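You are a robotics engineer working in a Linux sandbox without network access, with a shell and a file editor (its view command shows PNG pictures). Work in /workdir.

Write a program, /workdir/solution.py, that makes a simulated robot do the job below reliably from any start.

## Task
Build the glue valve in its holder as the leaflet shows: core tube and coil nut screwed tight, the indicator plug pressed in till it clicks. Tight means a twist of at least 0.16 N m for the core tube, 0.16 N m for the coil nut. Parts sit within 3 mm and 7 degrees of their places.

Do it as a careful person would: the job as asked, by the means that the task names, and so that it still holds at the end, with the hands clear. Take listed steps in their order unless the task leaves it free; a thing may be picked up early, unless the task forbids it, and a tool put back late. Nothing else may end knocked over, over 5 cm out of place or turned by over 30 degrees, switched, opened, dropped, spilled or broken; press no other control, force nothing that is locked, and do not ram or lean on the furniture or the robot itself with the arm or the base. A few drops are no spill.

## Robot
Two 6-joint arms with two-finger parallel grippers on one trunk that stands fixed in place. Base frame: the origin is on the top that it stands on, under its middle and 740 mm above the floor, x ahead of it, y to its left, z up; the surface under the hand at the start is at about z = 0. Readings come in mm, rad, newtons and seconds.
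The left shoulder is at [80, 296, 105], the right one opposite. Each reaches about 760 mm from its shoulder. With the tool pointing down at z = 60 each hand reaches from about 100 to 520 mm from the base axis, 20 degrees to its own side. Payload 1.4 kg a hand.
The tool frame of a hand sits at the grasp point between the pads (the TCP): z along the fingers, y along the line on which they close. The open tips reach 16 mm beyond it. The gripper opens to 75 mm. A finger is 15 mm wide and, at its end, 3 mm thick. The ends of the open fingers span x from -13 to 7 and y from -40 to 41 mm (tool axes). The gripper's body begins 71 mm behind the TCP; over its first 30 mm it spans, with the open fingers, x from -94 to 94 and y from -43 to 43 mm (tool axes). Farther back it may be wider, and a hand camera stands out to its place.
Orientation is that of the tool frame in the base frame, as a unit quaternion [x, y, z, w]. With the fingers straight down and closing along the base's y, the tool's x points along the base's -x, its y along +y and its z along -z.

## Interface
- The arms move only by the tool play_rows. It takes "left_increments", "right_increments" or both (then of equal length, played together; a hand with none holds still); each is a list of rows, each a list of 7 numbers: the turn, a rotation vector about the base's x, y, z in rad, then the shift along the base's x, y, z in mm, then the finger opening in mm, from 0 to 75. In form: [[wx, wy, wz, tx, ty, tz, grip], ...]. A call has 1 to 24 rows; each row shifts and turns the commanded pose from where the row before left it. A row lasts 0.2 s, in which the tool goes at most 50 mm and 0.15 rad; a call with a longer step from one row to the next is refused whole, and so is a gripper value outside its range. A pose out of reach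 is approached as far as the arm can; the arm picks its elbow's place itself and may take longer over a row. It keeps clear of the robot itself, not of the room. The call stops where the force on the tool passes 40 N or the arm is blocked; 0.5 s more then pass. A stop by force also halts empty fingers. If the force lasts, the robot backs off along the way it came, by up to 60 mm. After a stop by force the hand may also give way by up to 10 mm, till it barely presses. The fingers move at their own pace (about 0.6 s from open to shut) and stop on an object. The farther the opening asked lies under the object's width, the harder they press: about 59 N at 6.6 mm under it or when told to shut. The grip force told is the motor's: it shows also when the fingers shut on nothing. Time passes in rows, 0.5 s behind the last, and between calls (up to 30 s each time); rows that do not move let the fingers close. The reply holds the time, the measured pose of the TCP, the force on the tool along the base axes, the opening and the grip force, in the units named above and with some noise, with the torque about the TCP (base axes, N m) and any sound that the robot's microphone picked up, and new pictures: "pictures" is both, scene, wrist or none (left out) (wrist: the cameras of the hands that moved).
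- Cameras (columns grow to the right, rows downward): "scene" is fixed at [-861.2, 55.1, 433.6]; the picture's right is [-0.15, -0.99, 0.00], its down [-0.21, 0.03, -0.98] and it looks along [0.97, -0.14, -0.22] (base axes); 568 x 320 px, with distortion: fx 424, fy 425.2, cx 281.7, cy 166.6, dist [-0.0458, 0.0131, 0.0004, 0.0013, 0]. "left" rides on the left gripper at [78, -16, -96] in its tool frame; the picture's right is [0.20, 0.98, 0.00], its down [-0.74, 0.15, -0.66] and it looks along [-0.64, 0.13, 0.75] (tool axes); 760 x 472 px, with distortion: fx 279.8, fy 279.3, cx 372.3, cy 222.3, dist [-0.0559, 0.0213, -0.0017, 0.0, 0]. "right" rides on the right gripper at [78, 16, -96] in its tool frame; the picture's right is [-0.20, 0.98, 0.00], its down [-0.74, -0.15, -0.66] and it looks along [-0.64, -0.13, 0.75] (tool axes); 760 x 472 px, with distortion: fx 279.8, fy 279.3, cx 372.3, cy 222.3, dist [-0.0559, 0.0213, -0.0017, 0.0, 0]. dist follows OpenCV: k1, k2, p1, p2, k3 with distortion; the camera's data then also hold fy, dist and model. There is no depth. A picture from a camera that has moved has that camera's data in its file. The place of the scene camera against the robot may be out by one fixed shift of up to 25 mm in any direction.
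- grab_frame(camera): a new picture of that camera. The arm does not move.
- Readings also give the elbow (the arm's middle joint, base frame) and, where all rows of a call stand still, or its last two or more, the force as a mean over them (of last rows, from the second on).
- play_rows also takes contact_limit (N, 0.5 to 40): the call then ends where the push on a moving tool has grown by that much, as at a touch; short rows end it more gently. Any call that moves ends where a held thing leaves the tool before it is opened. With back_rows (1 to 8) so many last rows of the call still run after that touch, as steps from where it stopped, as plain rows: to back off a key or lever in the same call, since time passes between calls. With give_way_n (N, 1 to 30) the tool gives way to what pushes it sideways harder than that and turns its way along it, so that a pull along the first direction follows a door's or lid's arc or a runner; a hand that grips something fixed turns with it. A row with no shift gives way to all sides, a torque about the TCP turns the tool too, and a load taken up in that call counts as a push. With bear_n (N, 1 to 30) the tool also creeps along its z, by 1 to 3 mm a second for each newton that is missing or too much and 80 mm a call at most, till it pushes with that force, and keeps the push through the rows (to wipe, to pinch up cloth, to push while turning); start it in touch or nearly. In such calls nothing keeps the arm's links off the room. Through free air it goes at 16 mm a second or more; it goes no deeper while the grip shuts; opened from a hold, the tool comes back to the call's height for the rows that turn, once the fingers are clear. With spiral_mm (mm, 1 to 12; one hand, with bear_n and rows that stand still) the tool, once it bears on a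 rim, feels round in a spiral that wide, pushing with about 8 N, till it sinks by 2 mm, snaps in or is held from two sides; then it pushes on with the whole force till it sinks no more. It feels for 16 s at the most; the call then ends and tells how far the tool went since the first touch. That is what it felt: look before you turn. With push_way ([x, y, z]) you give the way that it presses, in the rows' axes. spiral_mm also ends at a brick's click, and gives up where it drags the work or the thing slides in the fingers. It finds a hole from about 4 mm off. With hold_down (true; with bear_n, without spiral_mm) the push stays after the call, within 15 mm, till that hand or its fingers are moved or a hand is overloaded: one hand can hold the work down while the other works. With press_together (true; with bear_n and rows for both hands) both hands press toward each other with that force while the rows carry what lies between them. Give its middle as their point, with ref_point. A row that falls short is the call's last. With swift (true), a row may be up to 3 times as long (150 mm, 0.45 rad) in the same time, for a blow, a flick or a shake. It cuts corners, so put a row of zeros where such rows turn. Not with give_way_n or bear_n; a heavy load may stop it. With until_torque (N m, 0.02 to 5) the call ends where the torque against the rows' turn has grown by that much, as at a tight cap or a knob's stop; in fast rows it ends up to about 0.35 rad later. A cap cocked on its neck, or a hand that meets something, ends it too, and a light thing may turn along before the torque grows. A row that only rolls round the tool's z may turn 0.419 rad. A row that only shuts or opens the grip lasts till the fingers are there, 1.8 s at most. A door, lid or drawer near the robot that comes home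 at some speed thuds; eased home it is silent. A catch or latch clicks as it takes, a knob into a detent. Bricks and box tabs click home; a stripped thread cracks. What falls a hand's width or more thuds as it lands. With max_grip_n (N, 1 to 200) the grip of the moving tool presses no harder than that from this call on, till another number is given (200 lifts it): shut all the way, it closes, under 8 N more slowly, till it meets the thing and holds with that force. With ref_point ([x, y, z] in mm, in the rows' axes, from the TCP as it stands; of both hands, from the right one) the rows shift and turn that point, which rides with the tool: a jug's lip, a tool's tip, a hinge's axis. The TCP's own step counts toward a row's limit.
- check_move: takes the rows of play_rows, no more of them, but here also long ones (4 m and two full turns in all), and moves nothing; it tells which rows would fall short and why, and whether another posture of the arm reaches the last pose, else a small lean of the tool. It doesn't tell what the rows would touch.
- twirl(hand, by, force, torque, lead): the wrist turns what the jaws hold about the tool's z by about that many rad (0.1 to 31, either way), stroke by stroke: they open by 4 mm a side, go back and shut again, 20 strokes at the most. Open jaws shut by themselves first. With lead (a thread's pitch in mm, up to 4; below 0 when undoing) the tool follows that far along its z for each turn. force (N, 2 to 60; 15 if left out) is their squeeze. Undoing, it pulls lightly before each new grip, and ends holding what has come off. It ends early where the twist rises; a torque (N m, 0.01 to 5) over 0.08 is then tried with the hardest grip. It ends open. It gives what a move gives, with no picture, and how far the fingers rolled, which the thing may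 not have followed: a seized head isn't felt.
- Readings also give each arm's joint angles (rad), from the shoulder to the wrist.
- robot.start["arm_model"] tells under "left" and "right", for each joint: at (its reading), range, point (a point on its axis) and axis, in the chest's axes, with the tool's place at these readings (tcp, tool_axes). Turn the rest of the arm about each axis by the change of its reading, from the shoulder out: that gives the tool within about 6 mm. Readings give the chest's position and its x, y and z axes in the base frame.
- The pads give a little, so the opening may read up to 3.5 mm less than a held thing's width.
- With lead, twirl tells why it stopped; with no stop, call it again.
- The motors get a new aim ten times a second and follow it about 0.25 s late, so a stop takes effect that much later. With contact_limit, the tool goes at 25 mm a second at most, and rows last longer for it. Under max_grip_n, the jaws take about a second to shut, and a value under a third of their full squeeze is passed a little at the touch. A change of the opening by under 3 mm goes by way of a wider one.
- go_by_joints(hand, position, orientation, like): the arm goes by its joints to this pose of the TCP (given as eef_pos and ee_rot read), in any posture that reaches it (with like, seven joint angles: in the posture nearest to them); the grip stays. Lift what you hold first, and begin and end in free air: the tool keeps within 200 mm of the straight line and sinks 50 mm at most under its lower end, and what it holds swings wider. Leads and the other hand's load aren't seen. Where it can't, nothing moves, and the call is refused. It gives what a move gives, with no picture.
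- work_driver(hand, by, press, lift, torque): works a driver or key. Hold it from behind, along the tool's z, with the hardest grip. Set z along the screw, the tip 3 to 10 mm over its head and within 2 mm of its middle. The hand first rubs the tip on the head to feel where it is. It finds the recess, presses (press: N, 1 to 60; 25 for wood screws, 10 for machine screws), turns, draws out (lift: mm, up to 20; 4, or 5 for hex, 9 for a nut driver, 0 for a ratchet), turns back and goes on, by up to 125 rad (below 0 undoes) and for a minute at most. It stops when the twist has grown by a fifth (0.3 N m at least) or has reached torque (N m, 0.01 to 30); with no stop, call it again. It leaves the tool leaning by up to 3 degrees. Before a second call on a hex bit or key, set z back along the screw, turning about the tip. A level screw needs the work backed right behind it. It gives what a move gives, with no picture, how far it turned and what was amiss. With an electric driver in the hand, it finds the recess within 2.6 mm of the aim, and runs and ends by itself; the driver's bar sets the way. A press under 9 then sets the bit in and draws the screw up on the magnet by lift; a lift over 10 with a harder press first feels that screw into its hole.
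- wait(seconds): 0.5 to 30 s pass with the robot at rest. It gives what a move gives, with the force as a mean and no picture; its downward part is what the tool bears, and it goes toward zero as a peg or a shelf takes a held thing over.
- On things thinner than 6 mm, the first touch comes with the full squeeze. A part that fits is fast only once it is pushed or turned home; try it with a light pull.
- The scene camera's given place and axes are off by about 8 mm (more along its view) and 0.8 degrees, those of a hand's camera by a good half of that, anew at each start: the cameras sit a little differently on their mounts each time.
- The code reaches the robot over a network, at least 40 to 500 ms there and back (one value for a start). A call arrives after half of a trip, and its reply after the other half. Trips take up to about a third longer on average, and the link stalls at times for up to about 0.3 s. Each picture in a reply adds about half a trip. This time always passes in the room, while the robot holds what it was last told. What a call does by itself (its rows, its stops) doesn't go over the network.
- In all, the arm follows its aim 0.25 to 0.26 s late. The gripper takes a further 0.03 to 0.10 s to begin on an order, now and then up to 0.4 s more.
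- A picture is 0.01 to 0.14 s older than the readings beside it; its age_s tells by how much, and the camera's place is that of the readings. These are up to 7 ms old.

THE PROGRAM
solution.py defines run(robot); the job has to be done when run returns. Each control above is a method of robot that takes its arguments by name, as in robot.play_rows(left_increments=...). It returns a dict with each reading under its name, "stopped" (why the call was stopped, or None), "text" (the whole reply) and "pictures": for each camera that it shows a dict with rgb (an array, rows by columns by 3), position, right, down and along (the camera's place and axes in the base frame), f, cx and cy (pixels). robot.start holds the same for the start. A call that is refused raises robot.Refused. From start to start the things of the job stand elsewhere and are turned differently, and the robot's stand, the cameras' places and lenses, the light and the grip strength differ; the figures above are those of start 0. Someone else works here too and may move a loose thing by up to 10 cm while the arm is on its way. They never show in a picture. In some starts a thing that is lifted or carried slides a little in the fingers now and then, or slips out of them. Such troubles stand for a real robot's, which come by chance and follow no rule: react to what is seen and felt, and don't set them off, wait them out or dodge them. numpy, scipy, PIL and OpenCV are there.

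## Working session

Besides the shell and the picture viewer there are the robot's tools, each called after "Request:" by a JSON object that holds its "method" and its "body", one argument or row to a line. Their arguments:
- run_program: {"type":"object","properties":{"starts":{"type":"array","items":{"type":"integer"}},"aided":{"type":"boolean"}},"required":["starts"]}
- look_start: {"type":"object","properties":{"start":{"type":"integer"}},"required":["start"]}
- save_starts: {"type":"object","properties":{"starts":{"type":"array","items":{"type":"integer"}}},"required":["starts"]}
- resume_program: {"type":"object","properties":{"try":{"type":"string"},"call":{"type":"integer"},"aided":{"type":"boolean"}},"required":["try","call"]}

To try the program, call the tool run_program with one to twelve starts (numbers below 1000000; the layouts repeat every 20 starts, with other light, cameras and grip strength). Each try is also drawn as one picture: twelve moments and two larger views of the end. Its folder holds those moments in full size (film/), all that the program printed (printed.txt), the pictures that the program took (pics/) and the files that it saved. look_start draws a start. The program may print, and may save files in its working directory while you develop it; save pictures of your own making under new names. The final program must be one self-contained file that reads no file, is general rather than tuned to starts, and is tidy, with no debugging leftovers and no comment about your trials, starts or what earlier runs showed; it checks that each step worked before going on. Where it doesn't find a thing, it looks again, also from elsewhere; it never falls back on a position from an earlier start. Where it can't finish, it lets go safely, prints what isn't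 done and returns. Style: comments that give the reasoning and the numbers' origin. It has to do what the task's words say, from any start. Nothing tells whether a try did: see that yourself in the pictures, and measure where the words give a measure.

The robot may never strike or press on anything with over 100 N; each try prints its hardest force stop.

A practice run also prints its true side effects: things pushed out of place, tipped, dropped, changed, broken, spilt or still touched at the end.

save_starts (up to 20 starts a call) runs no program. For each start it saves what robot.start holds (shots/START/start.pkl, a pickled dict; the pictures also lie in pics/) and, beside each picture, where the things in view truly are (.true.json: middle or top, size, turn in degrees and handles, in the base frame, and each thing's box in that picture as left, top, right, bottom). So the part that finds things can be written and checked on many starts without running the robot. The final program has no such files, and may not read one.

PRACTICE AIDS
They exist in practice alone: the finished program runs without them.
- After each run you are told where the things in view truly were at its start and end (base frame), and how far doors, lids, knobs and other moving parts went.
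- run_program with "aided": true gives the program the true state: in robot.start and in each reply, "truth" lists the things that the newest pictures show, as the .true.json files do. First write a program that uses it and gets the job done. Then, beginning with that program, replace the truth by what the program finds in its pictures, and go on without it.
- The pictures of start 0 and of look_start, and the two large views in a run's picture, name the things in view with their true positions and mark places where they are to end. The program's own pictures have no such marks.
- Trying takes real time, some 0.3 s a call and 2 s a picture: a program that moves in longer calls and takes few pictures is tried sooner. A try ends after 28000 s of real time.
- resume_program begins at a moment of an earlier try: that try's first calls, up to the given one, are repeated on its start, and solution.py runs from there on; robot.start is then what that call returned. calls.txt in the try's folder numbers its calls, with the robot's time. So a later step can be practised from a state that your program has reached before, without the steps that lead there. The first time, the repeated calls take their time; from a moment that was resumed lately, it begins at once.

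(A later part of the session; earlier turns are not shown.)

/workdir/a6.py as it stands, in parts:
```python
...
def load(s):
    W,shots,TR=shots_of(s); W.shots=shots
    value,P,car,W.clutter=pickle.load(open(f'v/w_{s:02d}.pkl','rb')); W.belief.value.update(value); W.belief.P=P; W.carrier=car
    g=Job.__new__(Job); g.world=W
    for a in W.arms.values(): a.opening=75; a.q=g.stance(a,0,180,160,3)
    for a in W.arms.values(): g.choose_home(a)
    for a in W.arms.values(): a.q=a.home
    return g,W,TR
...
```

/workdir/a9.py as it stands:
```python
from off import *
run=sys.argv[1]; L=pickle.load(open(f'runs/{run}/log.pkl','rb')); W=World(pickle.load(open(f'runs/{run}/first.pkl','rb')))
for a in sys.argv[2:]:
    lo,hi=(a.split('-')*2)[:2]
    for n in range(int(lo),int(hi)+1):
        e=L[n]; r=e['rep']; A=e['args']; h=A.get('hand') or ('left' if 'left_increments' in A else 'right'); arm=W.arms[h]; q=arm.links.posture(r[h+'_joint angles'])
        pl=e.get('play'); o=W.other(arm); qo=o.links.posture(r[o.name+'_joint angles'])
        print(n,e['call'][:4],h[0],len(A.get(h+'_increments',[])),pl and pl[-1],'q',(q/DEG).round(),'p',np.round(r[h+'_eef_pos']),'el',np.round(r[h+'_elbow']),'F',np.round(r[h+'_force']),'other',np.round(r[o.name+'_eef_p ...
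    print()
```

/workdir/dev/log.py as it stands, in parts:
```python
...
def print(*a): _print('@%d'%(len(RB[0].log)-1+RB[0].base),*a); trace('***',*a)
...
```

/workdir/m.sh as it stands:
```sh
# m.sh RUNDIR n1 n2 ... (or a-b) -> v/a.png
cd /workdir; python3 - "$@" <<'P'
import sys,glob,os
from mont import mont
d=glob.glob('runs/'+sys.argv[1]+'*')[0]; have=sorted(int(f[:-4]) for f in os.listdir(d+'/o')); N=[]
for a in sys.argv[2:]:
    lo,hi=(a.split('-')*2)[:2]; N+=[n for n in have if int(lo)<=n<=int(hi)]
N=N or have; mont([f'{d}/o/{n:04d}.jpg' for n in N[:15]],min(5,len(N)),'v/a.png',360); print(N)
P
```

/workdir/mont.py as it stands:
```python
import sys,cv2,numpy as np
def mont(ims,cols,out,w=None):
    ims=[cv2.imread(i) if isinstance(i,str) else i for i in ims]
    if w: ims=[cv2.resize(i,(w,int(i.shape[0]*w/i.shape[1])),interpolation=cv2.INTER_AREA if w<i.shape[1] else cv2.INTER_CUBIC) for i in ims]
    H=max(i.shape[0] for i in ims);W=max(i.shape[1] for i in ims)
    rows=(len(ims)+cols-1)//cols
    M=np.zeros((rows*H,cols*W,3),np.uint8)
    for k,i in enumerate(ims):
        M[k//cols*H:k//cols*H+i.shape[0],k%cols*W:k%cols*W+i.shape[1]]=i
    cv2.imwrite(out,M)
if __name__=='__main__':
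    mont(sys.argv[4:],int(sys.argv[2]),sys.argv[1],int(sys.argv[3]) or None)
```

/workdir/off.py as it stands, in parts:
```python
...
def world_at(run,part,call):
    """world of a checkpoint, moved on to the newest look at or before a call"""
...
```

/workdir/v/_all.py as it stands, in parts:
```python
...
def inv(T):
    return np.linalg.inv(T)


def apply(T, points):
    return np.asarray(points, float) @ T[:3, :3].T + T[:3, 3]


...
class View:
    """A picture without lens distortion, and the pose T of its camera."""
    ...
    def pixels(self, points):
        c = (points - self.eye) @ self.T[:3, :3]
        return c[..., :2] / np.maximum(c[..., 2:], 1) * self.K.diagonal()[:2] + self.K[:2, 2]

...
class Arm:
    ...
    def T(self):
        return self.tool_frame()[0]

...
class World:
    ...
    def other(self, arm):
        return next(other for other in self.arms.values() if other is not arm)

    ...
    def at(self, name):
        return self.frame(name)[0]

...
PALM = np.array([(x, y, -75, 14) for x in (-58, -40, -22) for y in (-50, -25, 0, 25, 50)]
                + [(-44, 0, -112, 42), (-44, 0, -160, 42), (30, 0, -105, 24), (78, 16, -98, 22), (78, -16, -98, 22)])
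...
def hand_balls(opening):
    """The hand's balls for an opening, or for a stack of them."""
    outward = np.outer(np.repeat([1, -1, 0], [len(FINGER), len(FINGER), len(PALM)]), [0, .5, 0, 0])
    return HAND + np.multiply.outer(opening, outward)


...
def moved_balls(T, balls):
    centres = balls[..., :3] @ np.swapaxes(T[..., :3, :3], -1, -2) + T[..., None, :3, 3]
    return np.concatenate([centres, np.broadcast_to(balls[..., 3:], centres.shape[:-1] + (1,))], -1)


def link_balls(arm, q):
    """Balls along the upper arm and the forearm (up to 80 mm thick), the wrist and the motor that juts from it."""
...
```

Request:
{"method": "resume_program", "body": {
  "try": "039_start51",
  "call": 177,
  "aided": true
}}

```text
start 51: the program ran to its end; ended at 926 s after 289 calls; force stops 0; side effects: none; picture: runs/040_start51/film.png
truly, at the start (base frame, mm): valve body middle [543.0, 145.0, 18.0], turned 22.0 degrees; brass nozzle middle [256.0, -30.0, 17.0], turned -95.0 degrees; armature needle middle [247.0, -158.0, 6.0], turned 97.0 degrees; return spring middle [448.0, -5.0, 33.0], turned -75.0 degrees; round coil middle [478.0, -227.0, 18.0], turned -50.0 degrees; core tube middle [341.0, -344.0, 33.0], turned -14.0 degrees; coil nut middle [455.0, -292.0, 8.0], turned -6.0 degrees; indicator plug middle [459.0, -48.0, 39.0], turned -75.0 degrees; leaflet middle [634.0, -170.0, 133.0], turned -90.0 degrees; valve parts block middle [443.0, 16.0, 15.0], turned -75.0 degrees; shim carton middle [680.0, 250.0, 26.0], turned -90.0 degrees
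truly, at the end (base frame, mm): valve body middle [375.0, -177.0, 44.0], turned -90.0 degrees; brass nozzle middle [375.0, -170.0, 31.0], turned -157.0 degrees; armature needle middle [247.0, -158.0, 6.0], turned 97.0 degrees; return spring middle [448.0, -5.0, 33.0], turned -75.0 degrees; round coil middle [478.0, -227.0, 18.0], turned -50.0 degrees; core tube middle [341.0, -344.0, 33.0], turned -14.0 degrees; coil nut middle [455.0, -292.0, 8.0], turned -6.0 degrees; indicator plug middle [459.0, -48.0, 39.0], turned -75.0 degrees; valve parts block middle [443.0, 16.0, 15.0], turned -75.0 degrees; leaflet middle [634.0, -170.0, 133.0], turned -90.0 degrees; brown mailer right inner wall middle [210.0, 868.0, 2.0], turned to 0.0 degrees (shut 90.0, open 0.0)
truly, parts that move: brown mailer right inner wall turns from 90 (shut) to 0 (open) degrees: 0 at the start, 0 to 0 on the way, 0 at the end
@0 /workdir/runs/039_start51/ck_nozzle.pkl
@157 plan nozzle 18.0 left lean 135.0 at [220.  -4.  34.] [262.  19.   6.]
@200 nozzle: the fingers closed to 6 mm on the nozzle
@209 plan nozzle 18.9 left lean 135.0 at [219.  -6.  34.] [229.  70.   6.]
@252 nozzle: the fingers closed to 6 mm on the nozzle
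@262 plan nozzle 19.1 left lean 128.0 at [217.  -5.  34.] [206.  85.   6.]
@301 nozzle: the fingers closed to 0 mm on the nozzle
@311 plan nozzle 19.1 left lean -128.0 at [216.  -6.  34.] [285. 107.   6.]
@436 real 333 cpu 33 sim 926.0
```

Request:
{"method": "resume_program", "body": {
  "try": "039_start66",
  "call": 163,
  "aided": true
}}

```text
start 66: the program ran to its end; ended at 487 s after 101 calls; force stops 0; side effects: none; picture: runs/041_start66/film.png
truly, at the start (base frame, mm): valve body middle [173.0, 39.0, 18.0], turned -73.0 degrees; brass nozzle middle [375.0, 27.0, 17.0], turned 2.0 degrees; armature needle middle [458.0, -165.0, 11.0], turned 67.0 degrees; return spring middle [283.0, 75.0, 33.0], turned -33.0 degrees; round coil middle [450.0, -386.0, 18.0], turned -156.0 degrees; core tube middle [223.0, -165.0, 33.0], turned 152.0 degrees; coil nut middle [304.0, -65.0, 8.0], turned 9.0 degrees; indicator plug middle [320.0, 50.0, 39.0], turned -33.0 degrees; shim carton middle [304.0, 375.0, 26.0], turned -45.0 degrees; valve parts block middle [265.0, 87.0, 15.0], turned -33.0 degrees; leaflet middle [546.0, 57.0, 133.0], turned -46.0 degrees
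truly, at the end (base frame, mm): valve body middle [390.0, -142.0, 44.0], turned -45.0 degrees; brass nozzle middle [385.0, -138.0, 31.0], turned -91.0 degrees; armature needle middle [458.0, -165.0, 11.0], turned 67.0 degrees; return spring middle [283.0, 75.0, 33.0], turned -33.0 degrees; round coil middle [450.0, -386.0, 18.0], turned -156.0 degrees; core tube middle [223.0, -165.0, 33.0], turned 152.0 degrees; coil nut middle [304.0, -65.0, 8.0], turned 9.0 degrees; indicator plug middle [320.0, 50.0, 39.0], turned -33.0 degrees; shim carton middle [304.0, 375.0, 26.0], turned -45.0 degrees; valve parts block middle [265.0, 87.0, 15.0], turned -33.0 degrees; leaflet middle [546.0, 57.0, 133.0], turned -46.0 degrees
@0 /workdir/runs/039_start66/ck_nozzle.pkl
@143 plan nozzle 29.7 left lean -90.0 at [347.  52.   6.] [202. -19.   6.]
@158 nozzle: the fingers closed to 0 mm on the nozzle
@225 real 140 cpu 17 sim 486.7
```

```bash
cd /workdir; cut -c1-200 runs/040_start51/trace.txt | head -70; ./m.sh 040_start51 160-330
```

```text
*** /workdir/runs/039_start51/ck_nozzle.pkl
CHECKPOINT nozzle 149
find nozzle 0 None ([223.0, -7.0, 17.0], 180)
153 lookout (no nozzle)
lookout [253. -27.  10.] ('right', array([201., -76., 187.]))
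find nozzle 1 (np.float64(0.57), np.int64(1), array([220.,  -4.,  17.]), np.float64(-1.0)) ([223.0, -7.0, 17.0], 180)
157 lookout (no nozzle)
lookout [220.  -3.  11.] ('right', array([118.,  23., 169.]))
find nozzle 2 (np.float64(1.24), np.int64(2), array([221.,  -4.,  17.]), np.float64(-1.0)) ([223.0, -7.0, 17.0], 180)
*** plan nozzle 18.0 left lean 135.0 at [220.  -4.  34.] [262.  19.   6.]
165 l expect nozzle hol=0.65/1.7 noz=0.68/1.1 |  z 34.0 tilt 180.0 | true [223, -7, 17] foot 0 tilt 180 yaw -158
168 l expect nozzle hol=0.70/2.2 noz=0.57/1.6 |  z 34.0 tilt 180.0 | true [223, -7, 17] foot 0 tilt 180 yaw -158
187 l expect nozzle hol=0.71/0.9 noz=0.51/1.4 |  z 34.0 tilt 180.0 | true [223, -7, 17] foot 0 tilt 180 yaw -158
*** nozzle: the fingers closed to 6 mm on the nozzle
find nozzle 1 (np.float64(0.39), np.int64(1), array([220.,  -5.,  17.]), np.float64(-1.0)) ([222.0, -8.0, 17.0], 180)
209 lookout (no nozzle)
lookout [220.  -5.  11.] ('right', array([ 152., -124.,  142.]))
find nozzle 2 (np.float64(1.07), np.int64(2), array([220.,  -5.,  17.]), np.float64(-1.0)) ([222.0, -8.0, 17.0], 180)
*** plan nozzle 18.9 left lean 135.0 at [219.  -6.  34.] [229.  70.   6.]
217 l expect nozzle hol=0.64/0.9 noz=0.72/1.5 |  z 34.0 tilt 180.0 | true [222, -8, 17] foot 0 tilt 180 yaw -160
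221 l expect nozzle hol=0.71/1.8 noz=0.56/1.6 |  z 34.0 tilt 180.0 | true [222, -8, 17] foot 0 tilt 180 yaw -160
239 l expect nozzle hol=0.70/1.8 noz=0.50/1.3 |  z 34.0 tilt 180.0 | true [222, -8, 17] foot 0 tilt 180 yaw -160
*** nozzle: the fingers closed to 6 mm on the nozzle
find nozzle 1 (np.float64(0.38), np.int64(1), array([219.,  -6.,  17.]), np.float64(-1.0)) ([220.0, -7.0, 17.0], 180)
262 lookout (no nozzle)
lookout [219.  -5.  11.] ('right', array([ 124., -102.,  143.]))
find nozzle 2 (np.float64(1.08), np.int64(2), array([217.,  -5.,  17.]), np.float64(-1.0)) ([220.0, -7.0, 17.0], 180)
*** plan nozzle 19.1 left lean 128.0 at [217.  -5.  34.] [206.  85.   6.]
270 l expect nozzle hol=0.61/1.2 noz=0.63/0.9 |  z 34.0 tilt 180.0 | true [220, -7, 17] foot 0 tilt 180 yaw -157
273 l expect nozzle hol=0.61/0.5 noz=0.61/0.7 |  z 34.0 tilt 180.0 | true [220, -7, 17] foot 0 tilt 180 yaw -157
288 l expect nozzle hol=0.61/1.8 noz=0.56/1.3 |  z 34.0 tilt 180.0 | true [220, -7, 17] foot 0 tilt 180 yaw -157
*** nozzle: the fingers closed to 0 mm on the nozzle
find nozzle 1 (np.float64(0.48), np.int64(1), array([217.,  -7.,  17.]), np.float64(-1.0)) ([220.0, -8.0, 17.0], 180)
311 lookout (no nozzle)
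lookout [217.  -7.  11.] ('right', array([ 182., -140.,  143.]))
find nozzle 2 (np.float64(1.26), np.int64(2), array([217.,  -5.,  17.]), np.float64(-1.0)) ([220.0, -8.0, 17.0], 180)
*** plan nozzle 19.1 left lean -128.0 at [216.  -6.  34.] [285. 107.   6.]
319 l expect nozzle hol=0.45/1.2 noz=0.69/1.1 |  z 34.0 tilt 180.0 | true [220, -8, 17] foot 0 tilt 180 yaw -157
322 l expect nozzle hol=0.49/1.1 noz=0.59/1.5 |  z 34.0 tilt 180.0 | true [220, -8, 17] foot 0 tilt 180 yaw -157
327 l expect nozzle hol=0.50/1.0 noz=0.69/1.4 |  z 34.1 tilt 180.0 | true [220, -8, 17] foot 0 tilt 180 yaw -157
331 l seize nozzle hol=0.50/0.5 noz=0.51/1.5 |  z 34.3 tilt 179.7 | true [219, -8, 17] foot 0 tilt 180 yaw -157
333 l expect nozzle hol=0.45/0.7 noz=0.56/0.8 |  z 64.3 tilt 179.6 | true [219, -7, 47] foot 30 tilt 180 yaw -157
338 l put_down nozzle noz=0.64/0.8 |  z 18.1 tilt 90.0 | true [276, 91, 17] foot 11 tilt 90 yaw -34
340 l put_down nozzle noz=0.66/0.6 |  z 10.3 tilt 89.7 | true [276, 91, 10] foot 3 tilt 90 yaw -33
344 l put_down nozzle noz=0.60/0.9 |  z 10.5 tilt 89.9 | true [275, 91, 6] foot -1 tilt 90 yaw -34
plan nozzle 7.0 right lean -52.0 at [282. 108.  11.] None
351 r expect nozzle noz=0.67/1.5 |  z 9.3 tilt 90.3 | true [275, 91, 6] foot -1 tilt 90 yaw -34
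354 r expect nozzle noz=0.63/0.6 |  z 8.9 tilt 90.4 | true [275, 91, 6] foot -1 tilt 90 yaw -34
359 r expect nozzle noz=0.77/1.3 |  z 8.7 tilt 90.5 | true [275, 91, 6] foot -1 tilt 90 yaw -34
362 r seize nozzle noz=0.67/0.5 |  z 8.6 tilt 90.7 | true [276, 91, 6] foot -1 tilt 90 yaw -33
364 r expect nozzle noz=0.71/0.3 |  z 37.9 tilt 90.4 | true [276, 90, 36] foot 28 tilt 89 yaw -33
368 r expect nozzle hol=0.79/2.4 noz=0.80/0.9 bod=0.62/0.8 | xy [2.54 1.24] depth -33.6 sd [0.44 0.44 1.  ] z 73.6 tilt 0.5 | true [375, -172, 90] foot 72 tilt 1 yaw -156
372 l witnesses nozzle hol=0.48/1.2 bod=0.48/0.2 noz=0.58/0.9 | xy [2.6  1.16] depth -33.3 sd [0.4  0.41 0.37] z 73.3 tilt 0.4 | true [376, -172, 89] foot 72 tilt 1 yaw -156
385 r hover nozzle hol=0.80/0.8 noz=0.76/0.9 bod=0.54/1.0 | xy [0.39 0.55] depth -2.8 sd [0.26 0.24 0.47] z 42.9 tilt 0.7 | true [375, -170, 59] foot 42 tilt 2 yaw -155
386 l hover nozzle hol=0.48/0.9 bod=0.50/0.4 noz=0.50/0.2 | xy [0.39 0.51] depth -2.8 sd [0.25 0.24 0.37] z 42.8 tilt 0.7 | true [375, -170, 59] foot 42 tilt 2 yaw -155
388 r insert nozzle hol=0.79/1.7 noz=0.71/0.5 bod=0.54/1.9 | xy [-0.66  0.15] depth 1.3 sd [0.21 0.21 0.38] z 38.8 tilt 1.3 | true [375, -169, 55] foot 38 tilt 2 yaw -156
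394 r hover nozzle hol=0.79/1.1 noz=0.80/0.8 bod=0.61/1.3 | xy [-0.06  0.53] depth -2.3 sd [0.22 0.2  0.4 ] z 42.4 tilt 0.7 | true [375, -170, 59] foot 42 tilt 2 yaw -156
395 l hover nozzle hol=0.49/0.8 bod=0.48/0.5 noz=0.53/0.2 | xy [-0.04  0.55] depth -2.3 sd [0.22 0.21 0.32] z 42.4 tilt 0.7 | true [375, -170, 59] foot 42 tilt 2 yaw -156
397 r insert nozzle hol=0.79/2.8 noz=0.73/0.7 bod=0.63/2.7 | xy [-0.75  0.28] depth 1.3 sd [0.19 0.18 0.33] z 38.9 tilt 1.9 | true [375, -169, 55] foot 38 tilt 3 yaw -157
403 r hover nozzle hol=0.80/2.3 noz=0.80/0.7 bod=0.56/1.1 | xy [-0.73  0.9 ] depth -2.9 sd [0.19 0.19 0.34] z 43.0 tilt 0.8 | true [375, -169, 59] foot 42 tilt 2 yaw -156
404 l hover nozzle hol=0.49/0.8 bod=0.46/0.5 noz=0.61/0.5 | xy [-0.74  0.86] depth -2.7 sd [0.2  0.2  0.28] z 42.9 tilt 0.7 | true [375, -169, 59] foot 42 tilt 2 yaw -156
407 r hover nozzle hol=0.79/1.3 noz=0.79/0.8 bod=0.59/1.5 | xy [0.3  1.16] depth -3.7 sd [0.19 0.17 0.3 ] z 43.9 tilt 0.8 | true [376, -170, 60] foot 43 tilt 1 yaw -157
408 l hover nozzle hol=0.48/0.8 bod=0.46/0.5 noz=0.49/0.3 | xy [0.3  1.14] depth -3.7 sd [0.2  0.19 0.28] z 43.8 tilt 0.8 | true [376, -170, 60] foot 43 tilt 1 yaw -157
410 r insert nozzle hol=0.79/0.9 noz=0.75/0.6 bod=0.65/0.9 | xy [-0.48  0.48] depth 1.3 sd [0.17 0.16 0.29] z 38.8 tilt 1.3 | true [375, -169, 56] foot 38 tilt 2 yaw -157
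415 r hover nozzle hol=0.81/1.3 noz=0.77/0.8 bod=0.57/1.5 | xy [ 0.06 -0.37] depth -1.6 sd [0.18 0.16 0.3 ] z 41.8 tilt 0.8 | true [374, -170, 58] foot 41 tilt 1 yaw -157
416 l hover nozzle hol=0.47/0.8 bod=0.47/0.7 noz=0.52/0.3 | xy [ 0.06 -0.39] depth -1.6 sd [0.19 0.18 0.28] z 41.7 tilt 0.8 | true [374, -170, 58] foot 41 tilt 1 yaw -157
418 r insert nozzle hol=0.80/3.1 noz=0.76/0.7 bod=0.56/1.5 | xy [-0.89 -0.15] depth 1.5 sd [0.16 0.16 0.28] z 38.6 tilt 1.2 | true [374, -169, 55] foot 38 tilt 2 yaw -158
420 r insert nozzle hol=0.79/1.1 noz=0.75/0.7 bod=0.64/1.3 | xy [-0.67 -0.04] depth 1.4 sd [0.16 0.15 0.28] z 38.8 tilt 0.7 | true [375, -169, 55] foot 38 tilt 2 yaw -158
424 bring (no nozzle)
432 lookout (no nozzle)
[165, 168, 187, 209, 217, 221, 239, 262, 270, 273, 288, 311, 319, 322, 327]
```

View /workdir/v/a.png

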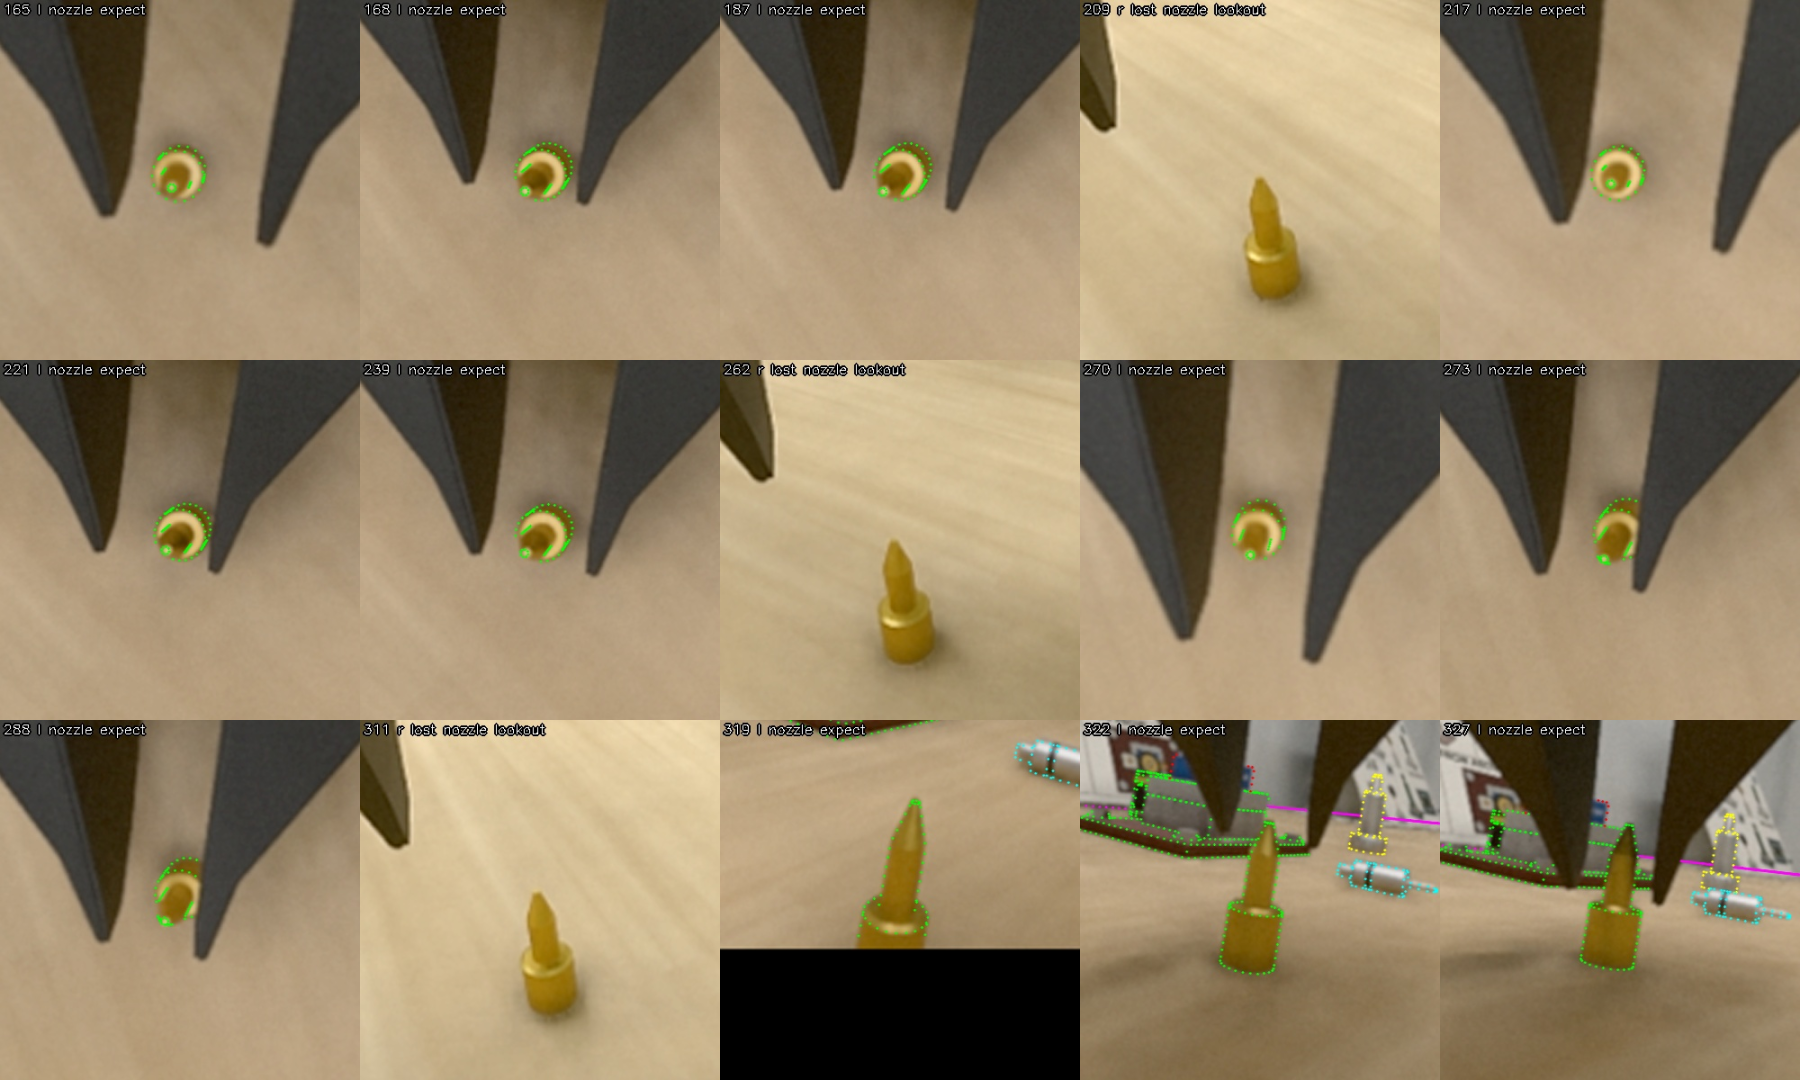

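```bash
cd /workdir; python3 a9.py 040_start51 13-40 | cut -c1-150;  cut -c1-200 runs/041_start66/trace.txt | head -40; ./m.sh 041_start66 140-190
```

```text
13 go_b r 0 None q [-60. -13. 108.  82.   1.  -1.] p [ 147. -457.  158.] el [  41. -267.  363.] F [-0. -1.  0.] other [154. 460. 158.] 
14 play l 1 fingers q [ 60. -11. 107.  82.   0.   1.] p [154. 460. 158.] el [ 44. 272. 364.] F [-0.  0. -0.] other [ 147. -457.  158.] 
15 play l 24 None q [-35.  19. 109.  54.  45. -75.] p [235.  -4.  88.] el [146. 239. 355.] F [1. 1. 1.] other [ 147. -457.  158.] 
16 play l 1 follow q [-35.  19. 109.  54.  45. -75.] p [235.  -4.  88.] el [146. 239. 355.] F [ 1. -0.  1.] other [ 147. -457.  158.] 
17 go_b l 0 None q [-35.  19. 109.  54.  45. -75.] p [235.  -3.  88.] el [146. 239. 355.] F [-0.  0.  0.] other [ 147. -457.  158.] 
18 play l 1 picture q [-35.  19. 109.  54.  45. -75.] p [235.  -3.  88.] el [146. 239. 355.] F [0. 1. 1.] other [ 147. -457.  158.] 
19 play l 7 follow q [-36.  27. 110.  53.  45. -75.] p [229.  -1.  45.] el [173. 219. 341.] F [ 1. -0.  1.] other [ 147. -457.  158.] 
20 play l 4 follow q [-36.  28. 111.  50.  45. -75.] p [228.  -1.  32.] el [179. 215. 337.] F [2. 2. 6.] other [ 147. -457.  158.] 
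21 play l 1 picture q [-36.  28. 111.  50.  45. -75.] p [228.  -1.  32.] el [179. 215. 337.] F [1. 3. 5.] other [ 147. -457.  158.] 
22 play l 3 pulse q [-36.  28. 111.  50.  45. -76.] p [228.  -2.  33.] el [179. 215. 337.] F [0. 1. 2.] other [ 147. -457.  158.] 
23 play l 3 pulse q [-36.  28. 112.  49.  45. -76.] p [228.  -2.  32.] el [178. 216. 338.] F [ 0. -0.  3.] other [ 147. -457.  158.] 
24 play l 3 pulse q [-36.  28. 112.  49.  45. -76.] p [228.  -2.  32.] el [178. 216. 338.] F [-0.  0.  0.] other [ 147. -457.  158.] 
25 play l 3 pulse q [-36.  28. 112.  49.  45. -76.] p [228.  -2.  32.] el [178. 216. 338.] F [0. 0. 0.] other [ 147. -457.  158.] 
26 play l 3 pulse q [-36.  28. 112.  49.  45. -76.] p [227.  -2.  32.] el [178. 215. 338.] F [-0.  0.  2.] other [ 147. -457.  158.] 
27 play l 5 follow q [-36.  28. 112.  49.  45. -76.] p [228.  -4.  31.] el [178. 215. 337.] F [ 2.  4. 13.] other [ 147. -457.  158.] 
28 play l 3 pulse q [-35.  28. 112.  49.  47. -76.] p [229.  -4.  34.] el [179. 216. 337.] F [ 1.  2. 10.] other [ 147. -457.  158.] 
29 play l 3 pulse q [-35.  29. 112.  49.  47. -76.] p [229.  -3.  34.] el [179. 216. 337.] F [-2.  2.  8.] other [ 147. -457.  158.] 
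30 play l 3 pulse q [-35.  28. 112.  49.  47. -76.] p [230.  -4.  34.] el [179. 216. 337.] F [ 1.  1. 10.] other [ 147. -457.  158.] 
31 play l 3 pulse q [-35.  29. 111.  49.  46. -76.] p [229.  -3.  33.] el [180. 215. 337.] F [-2.  2.  8.] other [ 147. -457.  158.] 
32 play l 3 pulse q [-35.  28. 112.  49.  46. -76.] p [229.  -3.  33.] el [179. 216. 337.] F [ 1.  2. 11.] other [ 147. -457.  158.] 
33 play l 3 pulse q [-35.  28. 112.  49.  46. -76.] p [229.  -3.  33.] el [179. 216. 337.] F [ 1.  2. 10.] other [ 147. -457.  158.] 
34 play l 3 pulse q [-35.  29. 111.  49.  46. -76.] p [229.  -3.  33.] el [179. 215. 337.] F [-2.  1.  8.] other [ 147. -457.  158.] 
35 play l 3 pulse q [-35.  28. 112.  49.  46. -76.] p [229.  -3.  33.] el [179. 216. 337.] F [-0.  1.  8.] other [ 147. -457.  158.] 
36 play l 3 pulse q [-35.  28. 112.  49.  46. -76.] p [229.  -3.  33.] el [179. 216. 337.] F [-0.  1. 10.] other [ 147. -457.  158.] 
37 play l 3 pulse q [-35.  28. 112.  49.  46. -76.] p [229.  -3.  33.] el [179. 216. 337.] F [0. 2. 9.] other [ 147. -457.  158.] 
38 play l 3 pulse q [-35.  28. 112.  49.  46. -76.] p [229.  -3.  33.] el [179. 216. 337.] F [ 0.  1. 11.] other [ 147. -457.  158.] 
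39 play l 3 pulse q [-36.  28. 112.  49.  46. -76.] p [229.  -4.  33.] el [179. 216. 337.] F [ 1.  1. 10.] other [ 147. -457.  158.] 
40 play l 1 picture q [-35.  28. 112.  49.  46. -76.] p [229.  -4.  33.] el [179. 216. 337.] F [2. 3. 8.] other [ 147. -457.  158.] 

*** /workdir/runs/039_start66/ck_nozzle.pkl
CHECKPOINT nozzle 126
find nozzle 0 None ([348.0, 34.0, 7.0], 90)
130 lookout (no nozzle)
lookout [365.  31.  10.] ('left', array([250.,  99., 210.]))
find nozzle 1 None ([348.0, 34.0, 7.0], 90)
134 lookout (no nozzle)
lookout [335.  31.  10.] ('left', array([239., 127., 208.]))
find nozzle 2 None ([348.0, 34.0, 7.0], 90)
138 lookout (no nozzle)
lookout [335.  61.  10.] ('left', array([247.,  37., 234.]))
find nozzle 3 (np.float64(0.35), np.int64(1), array([338.,  37.,   6.]), np.float64(0.0)) ([348.0, 34.0, 7.0], 90)
143 lookout (no nozzle)
lookout [335.  32.   6.] ('left', array([397.,  97., 231.]))
find nozzle 4 (np.float64(0.75), np.int64(2), array([337.,  38.,   6.]), np.float64(0.0)) ([348.0, 34.0, 7.0], 90)
*** plan nozzle 29.7 left lean -90.0 at [347.  52.   6.] [202. -19.   6.]
147 l expect nozzle hol=0.64/0.7 |  z 6.4 tilt 90.0 | true [348, 34, 7] foot -2 tilt 90 yaw -31
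150 l expect nozzle hol=0.61/0.8 |  z 6.4 tilt 90.0 | true [416, -3, 7] foot 0 tilt 90 yaw -92
154 l expect nozzle hol=0.61/1.6 |  z 6.4 tilt 90.0 | true [416, -3, 7] foot 0 tilt 90 yaw -92
*** nozzle: the fingers closed to 0 mm on the nozzle
find nozzle 1 None ([416.0, -3.0, 7.0], 90)
164 lookout (no nozzle)
lookout [347.  52.  10.] ('left', array([230., 117., 209.]))
find nozzle 2 (np.float64(0.81), np.int64(2), array([406.,   1.,   6.]), np.float64(0.0)) ([416.0, -3.0, 7.0], 90)
168 lookout (no nozzle)
lookout [400.   1.   6.] ('left', array([251., -85., 175.]))
find nozzle 3 (np.float64(1.29), np.int64(3), array([405.,  -1.,   6.]), np.float64(0.0)) ([416.0, -3.0, 7.0], 90)
plan nozzle 9.9 right lean -60.0 at [423.  -0.   6.] None
175 r expect nozzle hol=0.61/2.2 noz=0.57/0.9 |  z 6.4 tilt 90.0 | true [416, -3, 7] foot 0 tilt 90 yaw -92
178 r expect nozzle hol=0.57/2.2 noz=0.43/0.6 |  z 6.4 tilt 90.0 | true [416, -3, 7] foot 0 tilt 90 yaw -92
182 r expect nozzle hol=0.61/1.2 noz=0.50/0.9 |  z 6.4 tilt 90.0 | true [416, -3, 7] foot 0 tilt 90 yaw -92
184 r seize nozzle hol=0.61/0.9 noz=0.47/0.9 |  z 6.1 tilt 89.5 | true [417, -4, 7] foot -1 tilt 90 yaw -93
186 r expect nozzle hol=0.60/0.8 noz=0.63/0.8 |  z 35.1 tilt 89.2 | true [416, -4, 36] foot 28 tilt 90 yaw -92
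190 r expect nozzle hol=0.70/2.0 noz=0.82/1.1 bod=0.62/0.9 | xy [-1.55 -1.36] depth -35.7 sd [0.34 0.37 0.67] z 75.3 tilt 0.6 | true [382, -137, 91] foot 74 tilt 1 yaw -92
195 r hover nozzle hol=0.68/0.8 noz=0.82/1.0 bod=0.39/0.6 | xy [-0.09 -0.1 ] depth -2.9 sd [0.25 0.28 0.65] z 42.4 tilt 0.7 | true [384, -137, 58] foot 41 tilt 1 yaw -91
198 r hover nozzle hol=0.69/0.4 bod=0.38/0.3 noz=0.78/0.9 | xy [0.19 0.25] depth -3.0 sd [0.23 0.27 0.62] z 42.5 tilt 0.0 | true [385, -137, 58] foot 41 tilt 0 yaw -92
200 r insert nozzle hol=0.65/3.7 noz=0.77/1.0 bod=0.55/1.2 | xy [-0.38  0.93] depth -1.2 sd [0.23 0.27 0.61] z 40.8 tilt 2.0 | true [385, -136, 57] foot 40 tilt 2 yaw -92
204 l witnesses nozzle hol=0.52/1.1 bod=0.52/0.3 noz=0.35/1.2 | xy [-0.24  1.05] depth -2.1 sd [0.28 0.31 0.47] z 41.6 tilt 1.9 | true [385, -136, 58] foot 41 tilt 2 yaw -92
207 r hover nozzle hol=0.66/1.3 noz=0.71/0.9 bod=0.45/1.1 | xy [ 0.55 -0.08] depth -1.9 sd [0.2  0.23 0.46] z 41.4 tilt 0.8 | true [385, -137, 58] foot 41 tilt 1 yaw -91
208 l hover nozzle hol=0.53/0.5 bod=0.55/0.6 noz=0.48/0.6 | xy [ 0.47 -0.07] depth -1.7 sd [0.2  0.22 0.34] z 41.2 tilt 0.8 | true [385, -137, 58] foot 41 tilt 1 yaw -91
[143, 147, 150, 154, 164, 168, 175, 178, 182, 184, 186, 190]
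```

View /workdir/v/a.png

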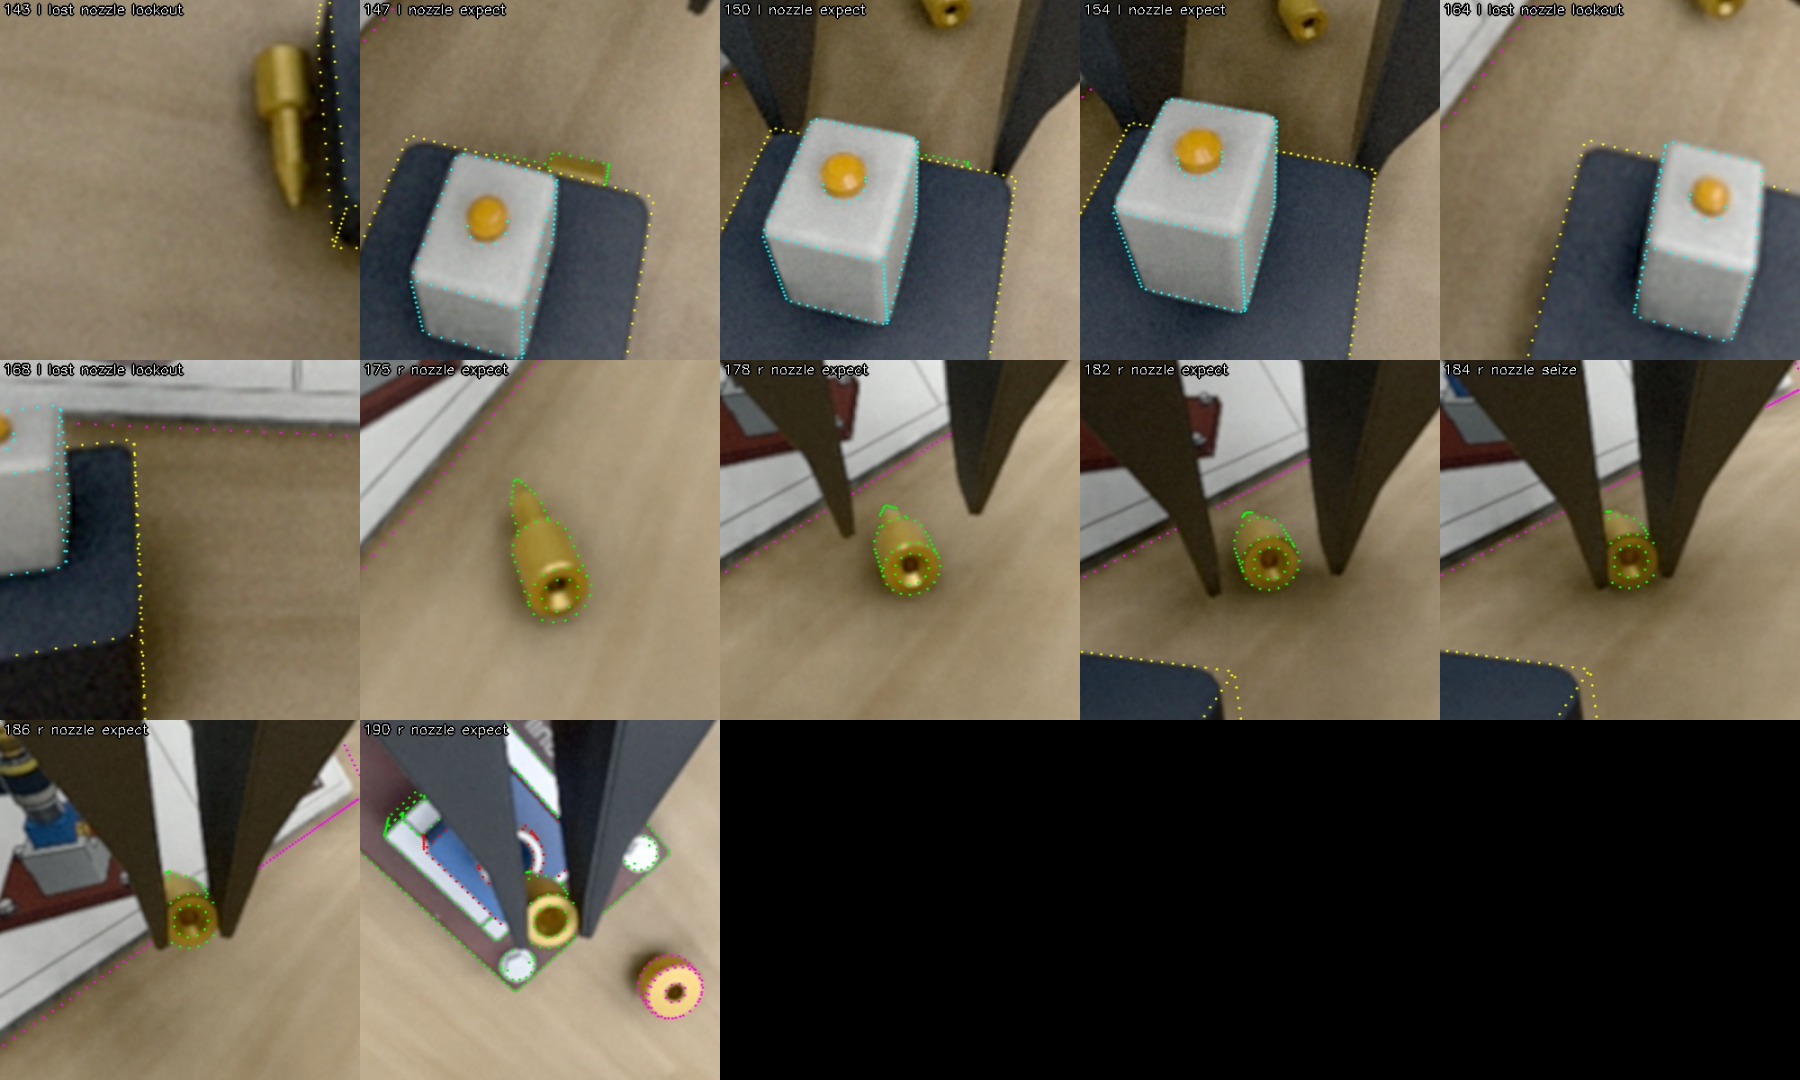

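```bash
cd /workdir; cat > a20.py <<'E'
from off import *
g,W=world_at('040_start51','nozzle',40); arm=W.arms['left']; T=arm.T; print(T.round(2), W.at('nozzle')[:3,3])
B=moved_balls(T,hand_balls(arm.opening)); h=B[:,2]-B[:,3]
for k in np.argsort(h)[:6]: print(hand_balls(arm.opening)[k],B[k],h[k])
print(link_balls(arm,arm.q))
for p in [(-94,0,-71),(-94,0,-101),(-72,64,-60),(-72,-64,-60)]: print(p,apply(T,p))
print({n:W.at(n)[:3,3].round() for n in W.carrier})
L=pickle.load(open('runs/040_start51/log.pkl','rb'))
for n in (21,27,30,33,40): r=L[n]['rep']; F=np.array(r['left_force']); M=np.array(r['left_moment']); print(F,M,'contact offset',np.cross(F,M)/(F@F)*1000)
E
python3 a20.py; ls runs/040_start51/film; python3 -c "
from mont import mont; import glob
mont(sorted(glob.glob('/workdir/runs/040_start51/film/*'))[:6],3,'/workdir/v/a.png',600)"
```

```text
[[ -0.49  -0.72  -0.5  229.27]
 [ -0.5    0.7   -0.52   2.73]
 [  0.72  -0.    -0.7   32.23]
 [  0.     0.     0.     1.  ]] [219.86  -4.73  34.  ]
[-1.01 14.09 14.5   1.69] [212.43   5.56  21.34   1.69] 19.643027810498296
[ -1.01 -14.09  14.5    1.69] [232.68 -14.05  21.43   1.69] 19.740335464297388
[-3.36 14.31 11.    1.91] [215.16   8.7   22.09   1.91] 20.177492462441684
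[ -3.36 -14.31  11.     1.91] [235.72 -11.22  22.19   1.91] 20.27631043459243
[-6.55 14.56  7.    2.16] [218.52  12.53  22.6    2.16] 20.43676474046434
[ -6.55 -14.56   7.     2.16] [239.44  -7.74  22.7    2.16] 20.537308790731252
[[ 76.2  288.51 105.    45.  ]
 [ 96.67 273.96 151.45  45.  ]
 [117.14 259.41 197.89  45.  ]
 [137.61 244.86 244.34  45.  ]
 [158.08 230.3  290.78  45.  ]
 [178.54 215.75 337.23  45.  ]
 [178.54 215.75 337.23  45.  ]
 [211.67 192.2  307.34  45.  ]
 [244.79 168.65 277.45  45.  ]
 [277.92 145.1  247.56  45.  ]
 [311.04 121.55 217.67  45.  ]
 [344.17  98.   187.79  45.  ]
 [334.93 104.57 114.62  45.  ]
 [383.26  70.21 105.45  45.  ]]
(-94, 0, -71) [310.34  86.33  14.47]
(-94, 0, -101) [325.23 101.81  35.41]
(-72, 64, -60) [248.19 114.2   22.32]
(-72, -64, -60) [340.12  25.14  22.77]
{'holder': array([ 374., -168.,    0.]), 'leaflet': array([ 633., -166.,   -0.]), 'rack': array([441.,  19.,  -0.]), 'plug': array([461., -44.,  21.]), 'spring': array([449., -14.,  24.]), 'coil': array([ 486., -235.,   -0.]), 'nut': array([ 454., -291.,   -0.]), 'tube': array([ 340., -343.,   -0.]), 'needle': array([ 222., -161.,    6.]), 'body': array([ 374., -168.,   26.]), 'nozzle': array([220.,  -5.,  34.])}
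[1.3 2.7 5.2] [ 0.42 -0.62  0.19] contact offset [103.75  53.78 -53.86]
[ 1.9  3.9 12.6] [ 1.26 -0.91 -0.03] contact offset [ 63.91  89.72 -37.41]
[1.1 1.1 9.6] [ 1.04 -0.72 -0.01] contact offset [ 72.96 105.68 -20.47]
[ 1.1  1.8 10.4] [ 0.99 -0.71 -0.03] contact offset [ 65.09  91.72 -22.76]
[1.5 2.8 8.2] [ 0.76 -0.55 -0.04] contact offset [ 56.87  81.37 -38.19]
00_0s.png
01_38s.png
02_61s.png
03_124s.png
04_159s.png
05_232s.png
06_289s.png
07_410s.png
08_507s.png
09_695s.png
10_818s.png
11_926s.png
```

View /workdir/v/a.png

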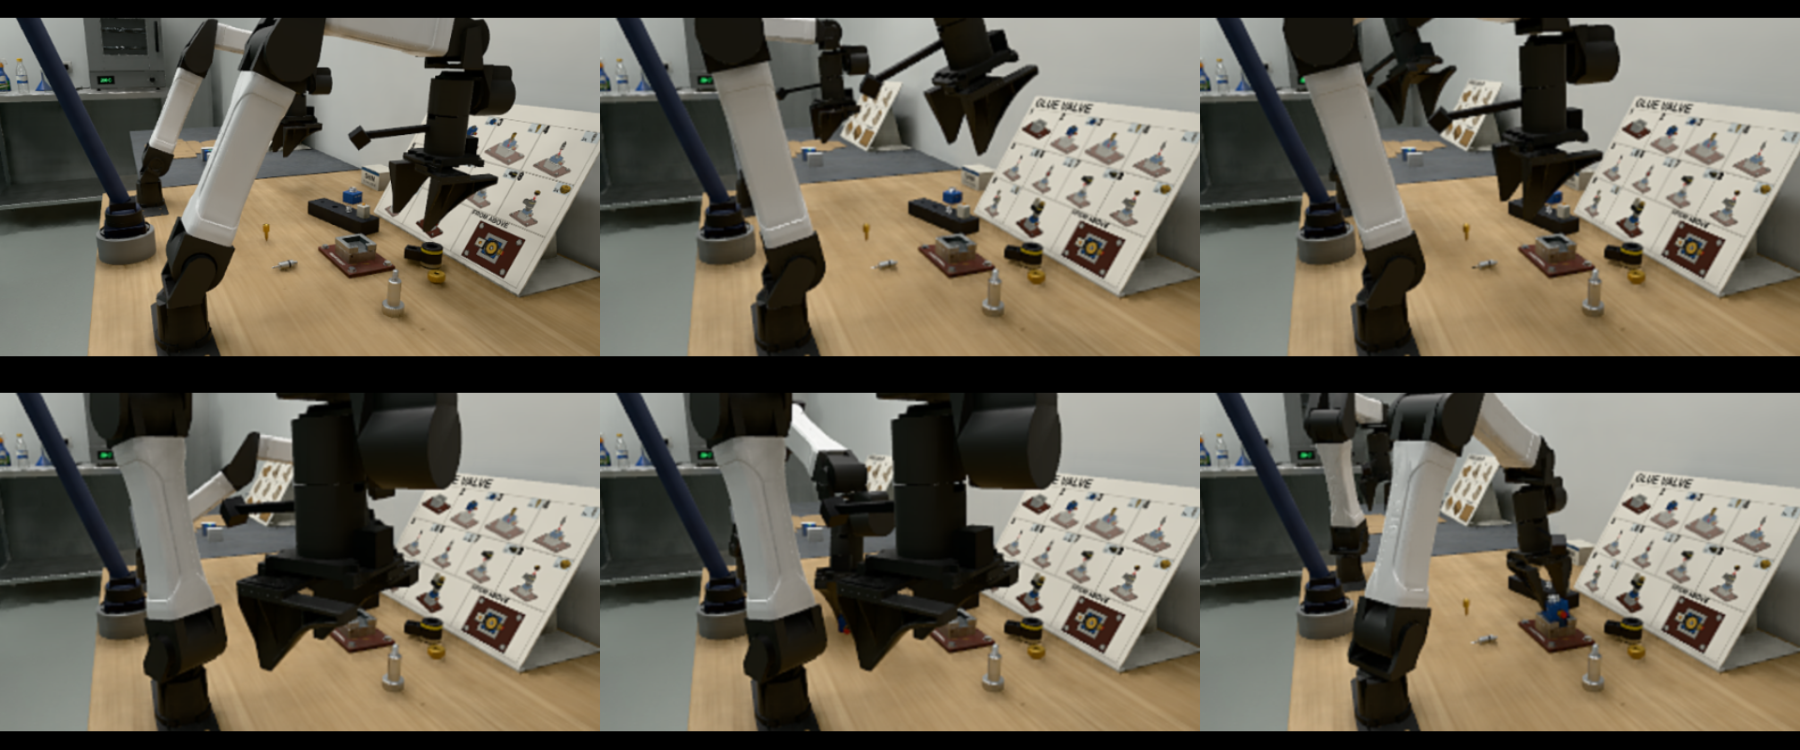

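```bash
cd /workdir; cat > a21.py <<'E'
from off import *
ims=[]
for a in sys.argv[1:]:
    run,part,call=a.split(':'); call=int(call)
    g,W=world_at(run,part,call); L=pickle.load(open(f'runs/{run}/log.pkl','rb')); (h,p),=L[call]['rep']['pictures'].items(); p=dict(p); p['rgb']=cv2.imdecode(p['rgb'],1)
    v=View(p,L[call]['world'][2]); o=W.other(W.arms[h]); im=np.ascontiguousarray((255*(v.rgb[:,:,::-1]/255.)**.5).astype(np.uint8))
    for b in moved_balls(o.T,PALM):
        u=v.pixels(b[:3]); cv2.circle(im,tuple(int(x) for x in u),int(b[3]*280/((b[:3]-v.eye)@v.T[:3,2])),(0,255,0),1)
    for y in(-20,0,20): cv2.circle(im,tuple(int(x) for x in v.pixels(apply(o.T,(-105,y,-62)))),2,(0,0,255),-1)
    print(a,o.opening,apply(inv(o.T),v.eye).round()); ims.append(cv2.rotate(im,cv2.ROTATE_180))
while len(ims)%2: ims.append(ims[0]*0)
cv2.imwrite('v/a.png',np.vstack([np.hstack(ims[i:i+2]) for i in range(0,len(ims),2)]))
E
grep -H witnesses runs/039_start{41,42,55}/trace.txt | cut -c1-90 | head -30
```

```text
runs/039_start41/trace.txt:247 l witnesses nozzle hol=0.62/2.5 noz=0.69/0.7 bod=0.50/0.8 |
runs/039_start41/trace.txt:381 l witnesses spring hol=0.58/0.9 nee=0.56/0.7 | xy [-0.07 -0
runs/039_start41/trace.txt:428 l witnesses tube hol=0.58/1.6 tub=0.41/0.8 bod=0.50/0.4 | x
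runs/039_start41/trace.txt:636 l witnesses coil hol=0.64/1.8 coi=0.54/2.0 tub=0.53/1.8 | x
runs/039_start41/trace.txt:717 l witnesses nut hol=0.63/2.0 nut=0.39/0.5 tub=0.64/0.4 | xy
runs/039_start41/trace.txt:1045 l witnesses plug hol=0.63/1.2 plu=0.59/0.9 coi=0.53/1.3 | 
runs/039_start42/trace.txt:138 r witnesses nozzle hol=0.61/1.0 noz=0.57/0.5 bod=0.51/0.6 |
runs/039_start42/trace.txt:303 r witnesses spring hol=0.64/1.7 nee=0.56/0.4 | xy [-1.59 -0
runs/039_start42/trace.txt:527 l witnesses coil hol=0.60/1.5 tub=0.57/0.7 coi=0.51/1.5 | x
runs/039_start55/trace.txt:94 r witnesses body hol=0.47/0.9 bod=0.33/1.0 | xy [1.16 2.09] 
runs/039_start55/trace.txt:288 l witnesses needle hol=0.50/1.5 bod=0.56/0.1 nee=0.36/1.1 |
runs/039_start55/trace.txt:357 r witnesses spring hol=0.50/0.7 nee=0.44/0.3 | xy [ 2.73 -1
runs/039_start55/trace.txt:448 l witnesses tube hol=0.50/1.1 bod=0.45/0.4 tub=0.53/1.3 | x
runs/039_start55/trace.txt:766 l witnesses coil hol=0.49/1.1 coi=0.33/1.3 tub=0.42/0.3 | x
runs/039_start55/trace.txt:844 l witnesses nut hol=0.59/0.3 nut=0.44/1.3 tub=0.48/0.4 | xy
runs/039_start55/trace.txt:1193 r witnesses plug hol=0.51/1.1 coi=0.55/1.6 plu=0.41/0.2 | 
```

```bash
cd /workdir; python3 a21.py 039_start41:nozzle:247 039_start41:spring:381 039_start42:nozzle:138 039_start55:needle:288 039_start55:spring:357 039_start41:nut:717
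```

```text
039_start41:nozzle:247 12.0 [-65. 255.  89.]
039_start41:spring:381 11.2 [-78. 315. -54.]
039_start42:nozzle:138 11.8 [-114. -300.  -38.]
039_start55:needle:288 11.7 [-160.  201.   -1.]
039_start55:spring:357 11.2 [-290.  125.  -61.]
039_start41:nut:717 24.8 [ 81. 258. -79.]
```

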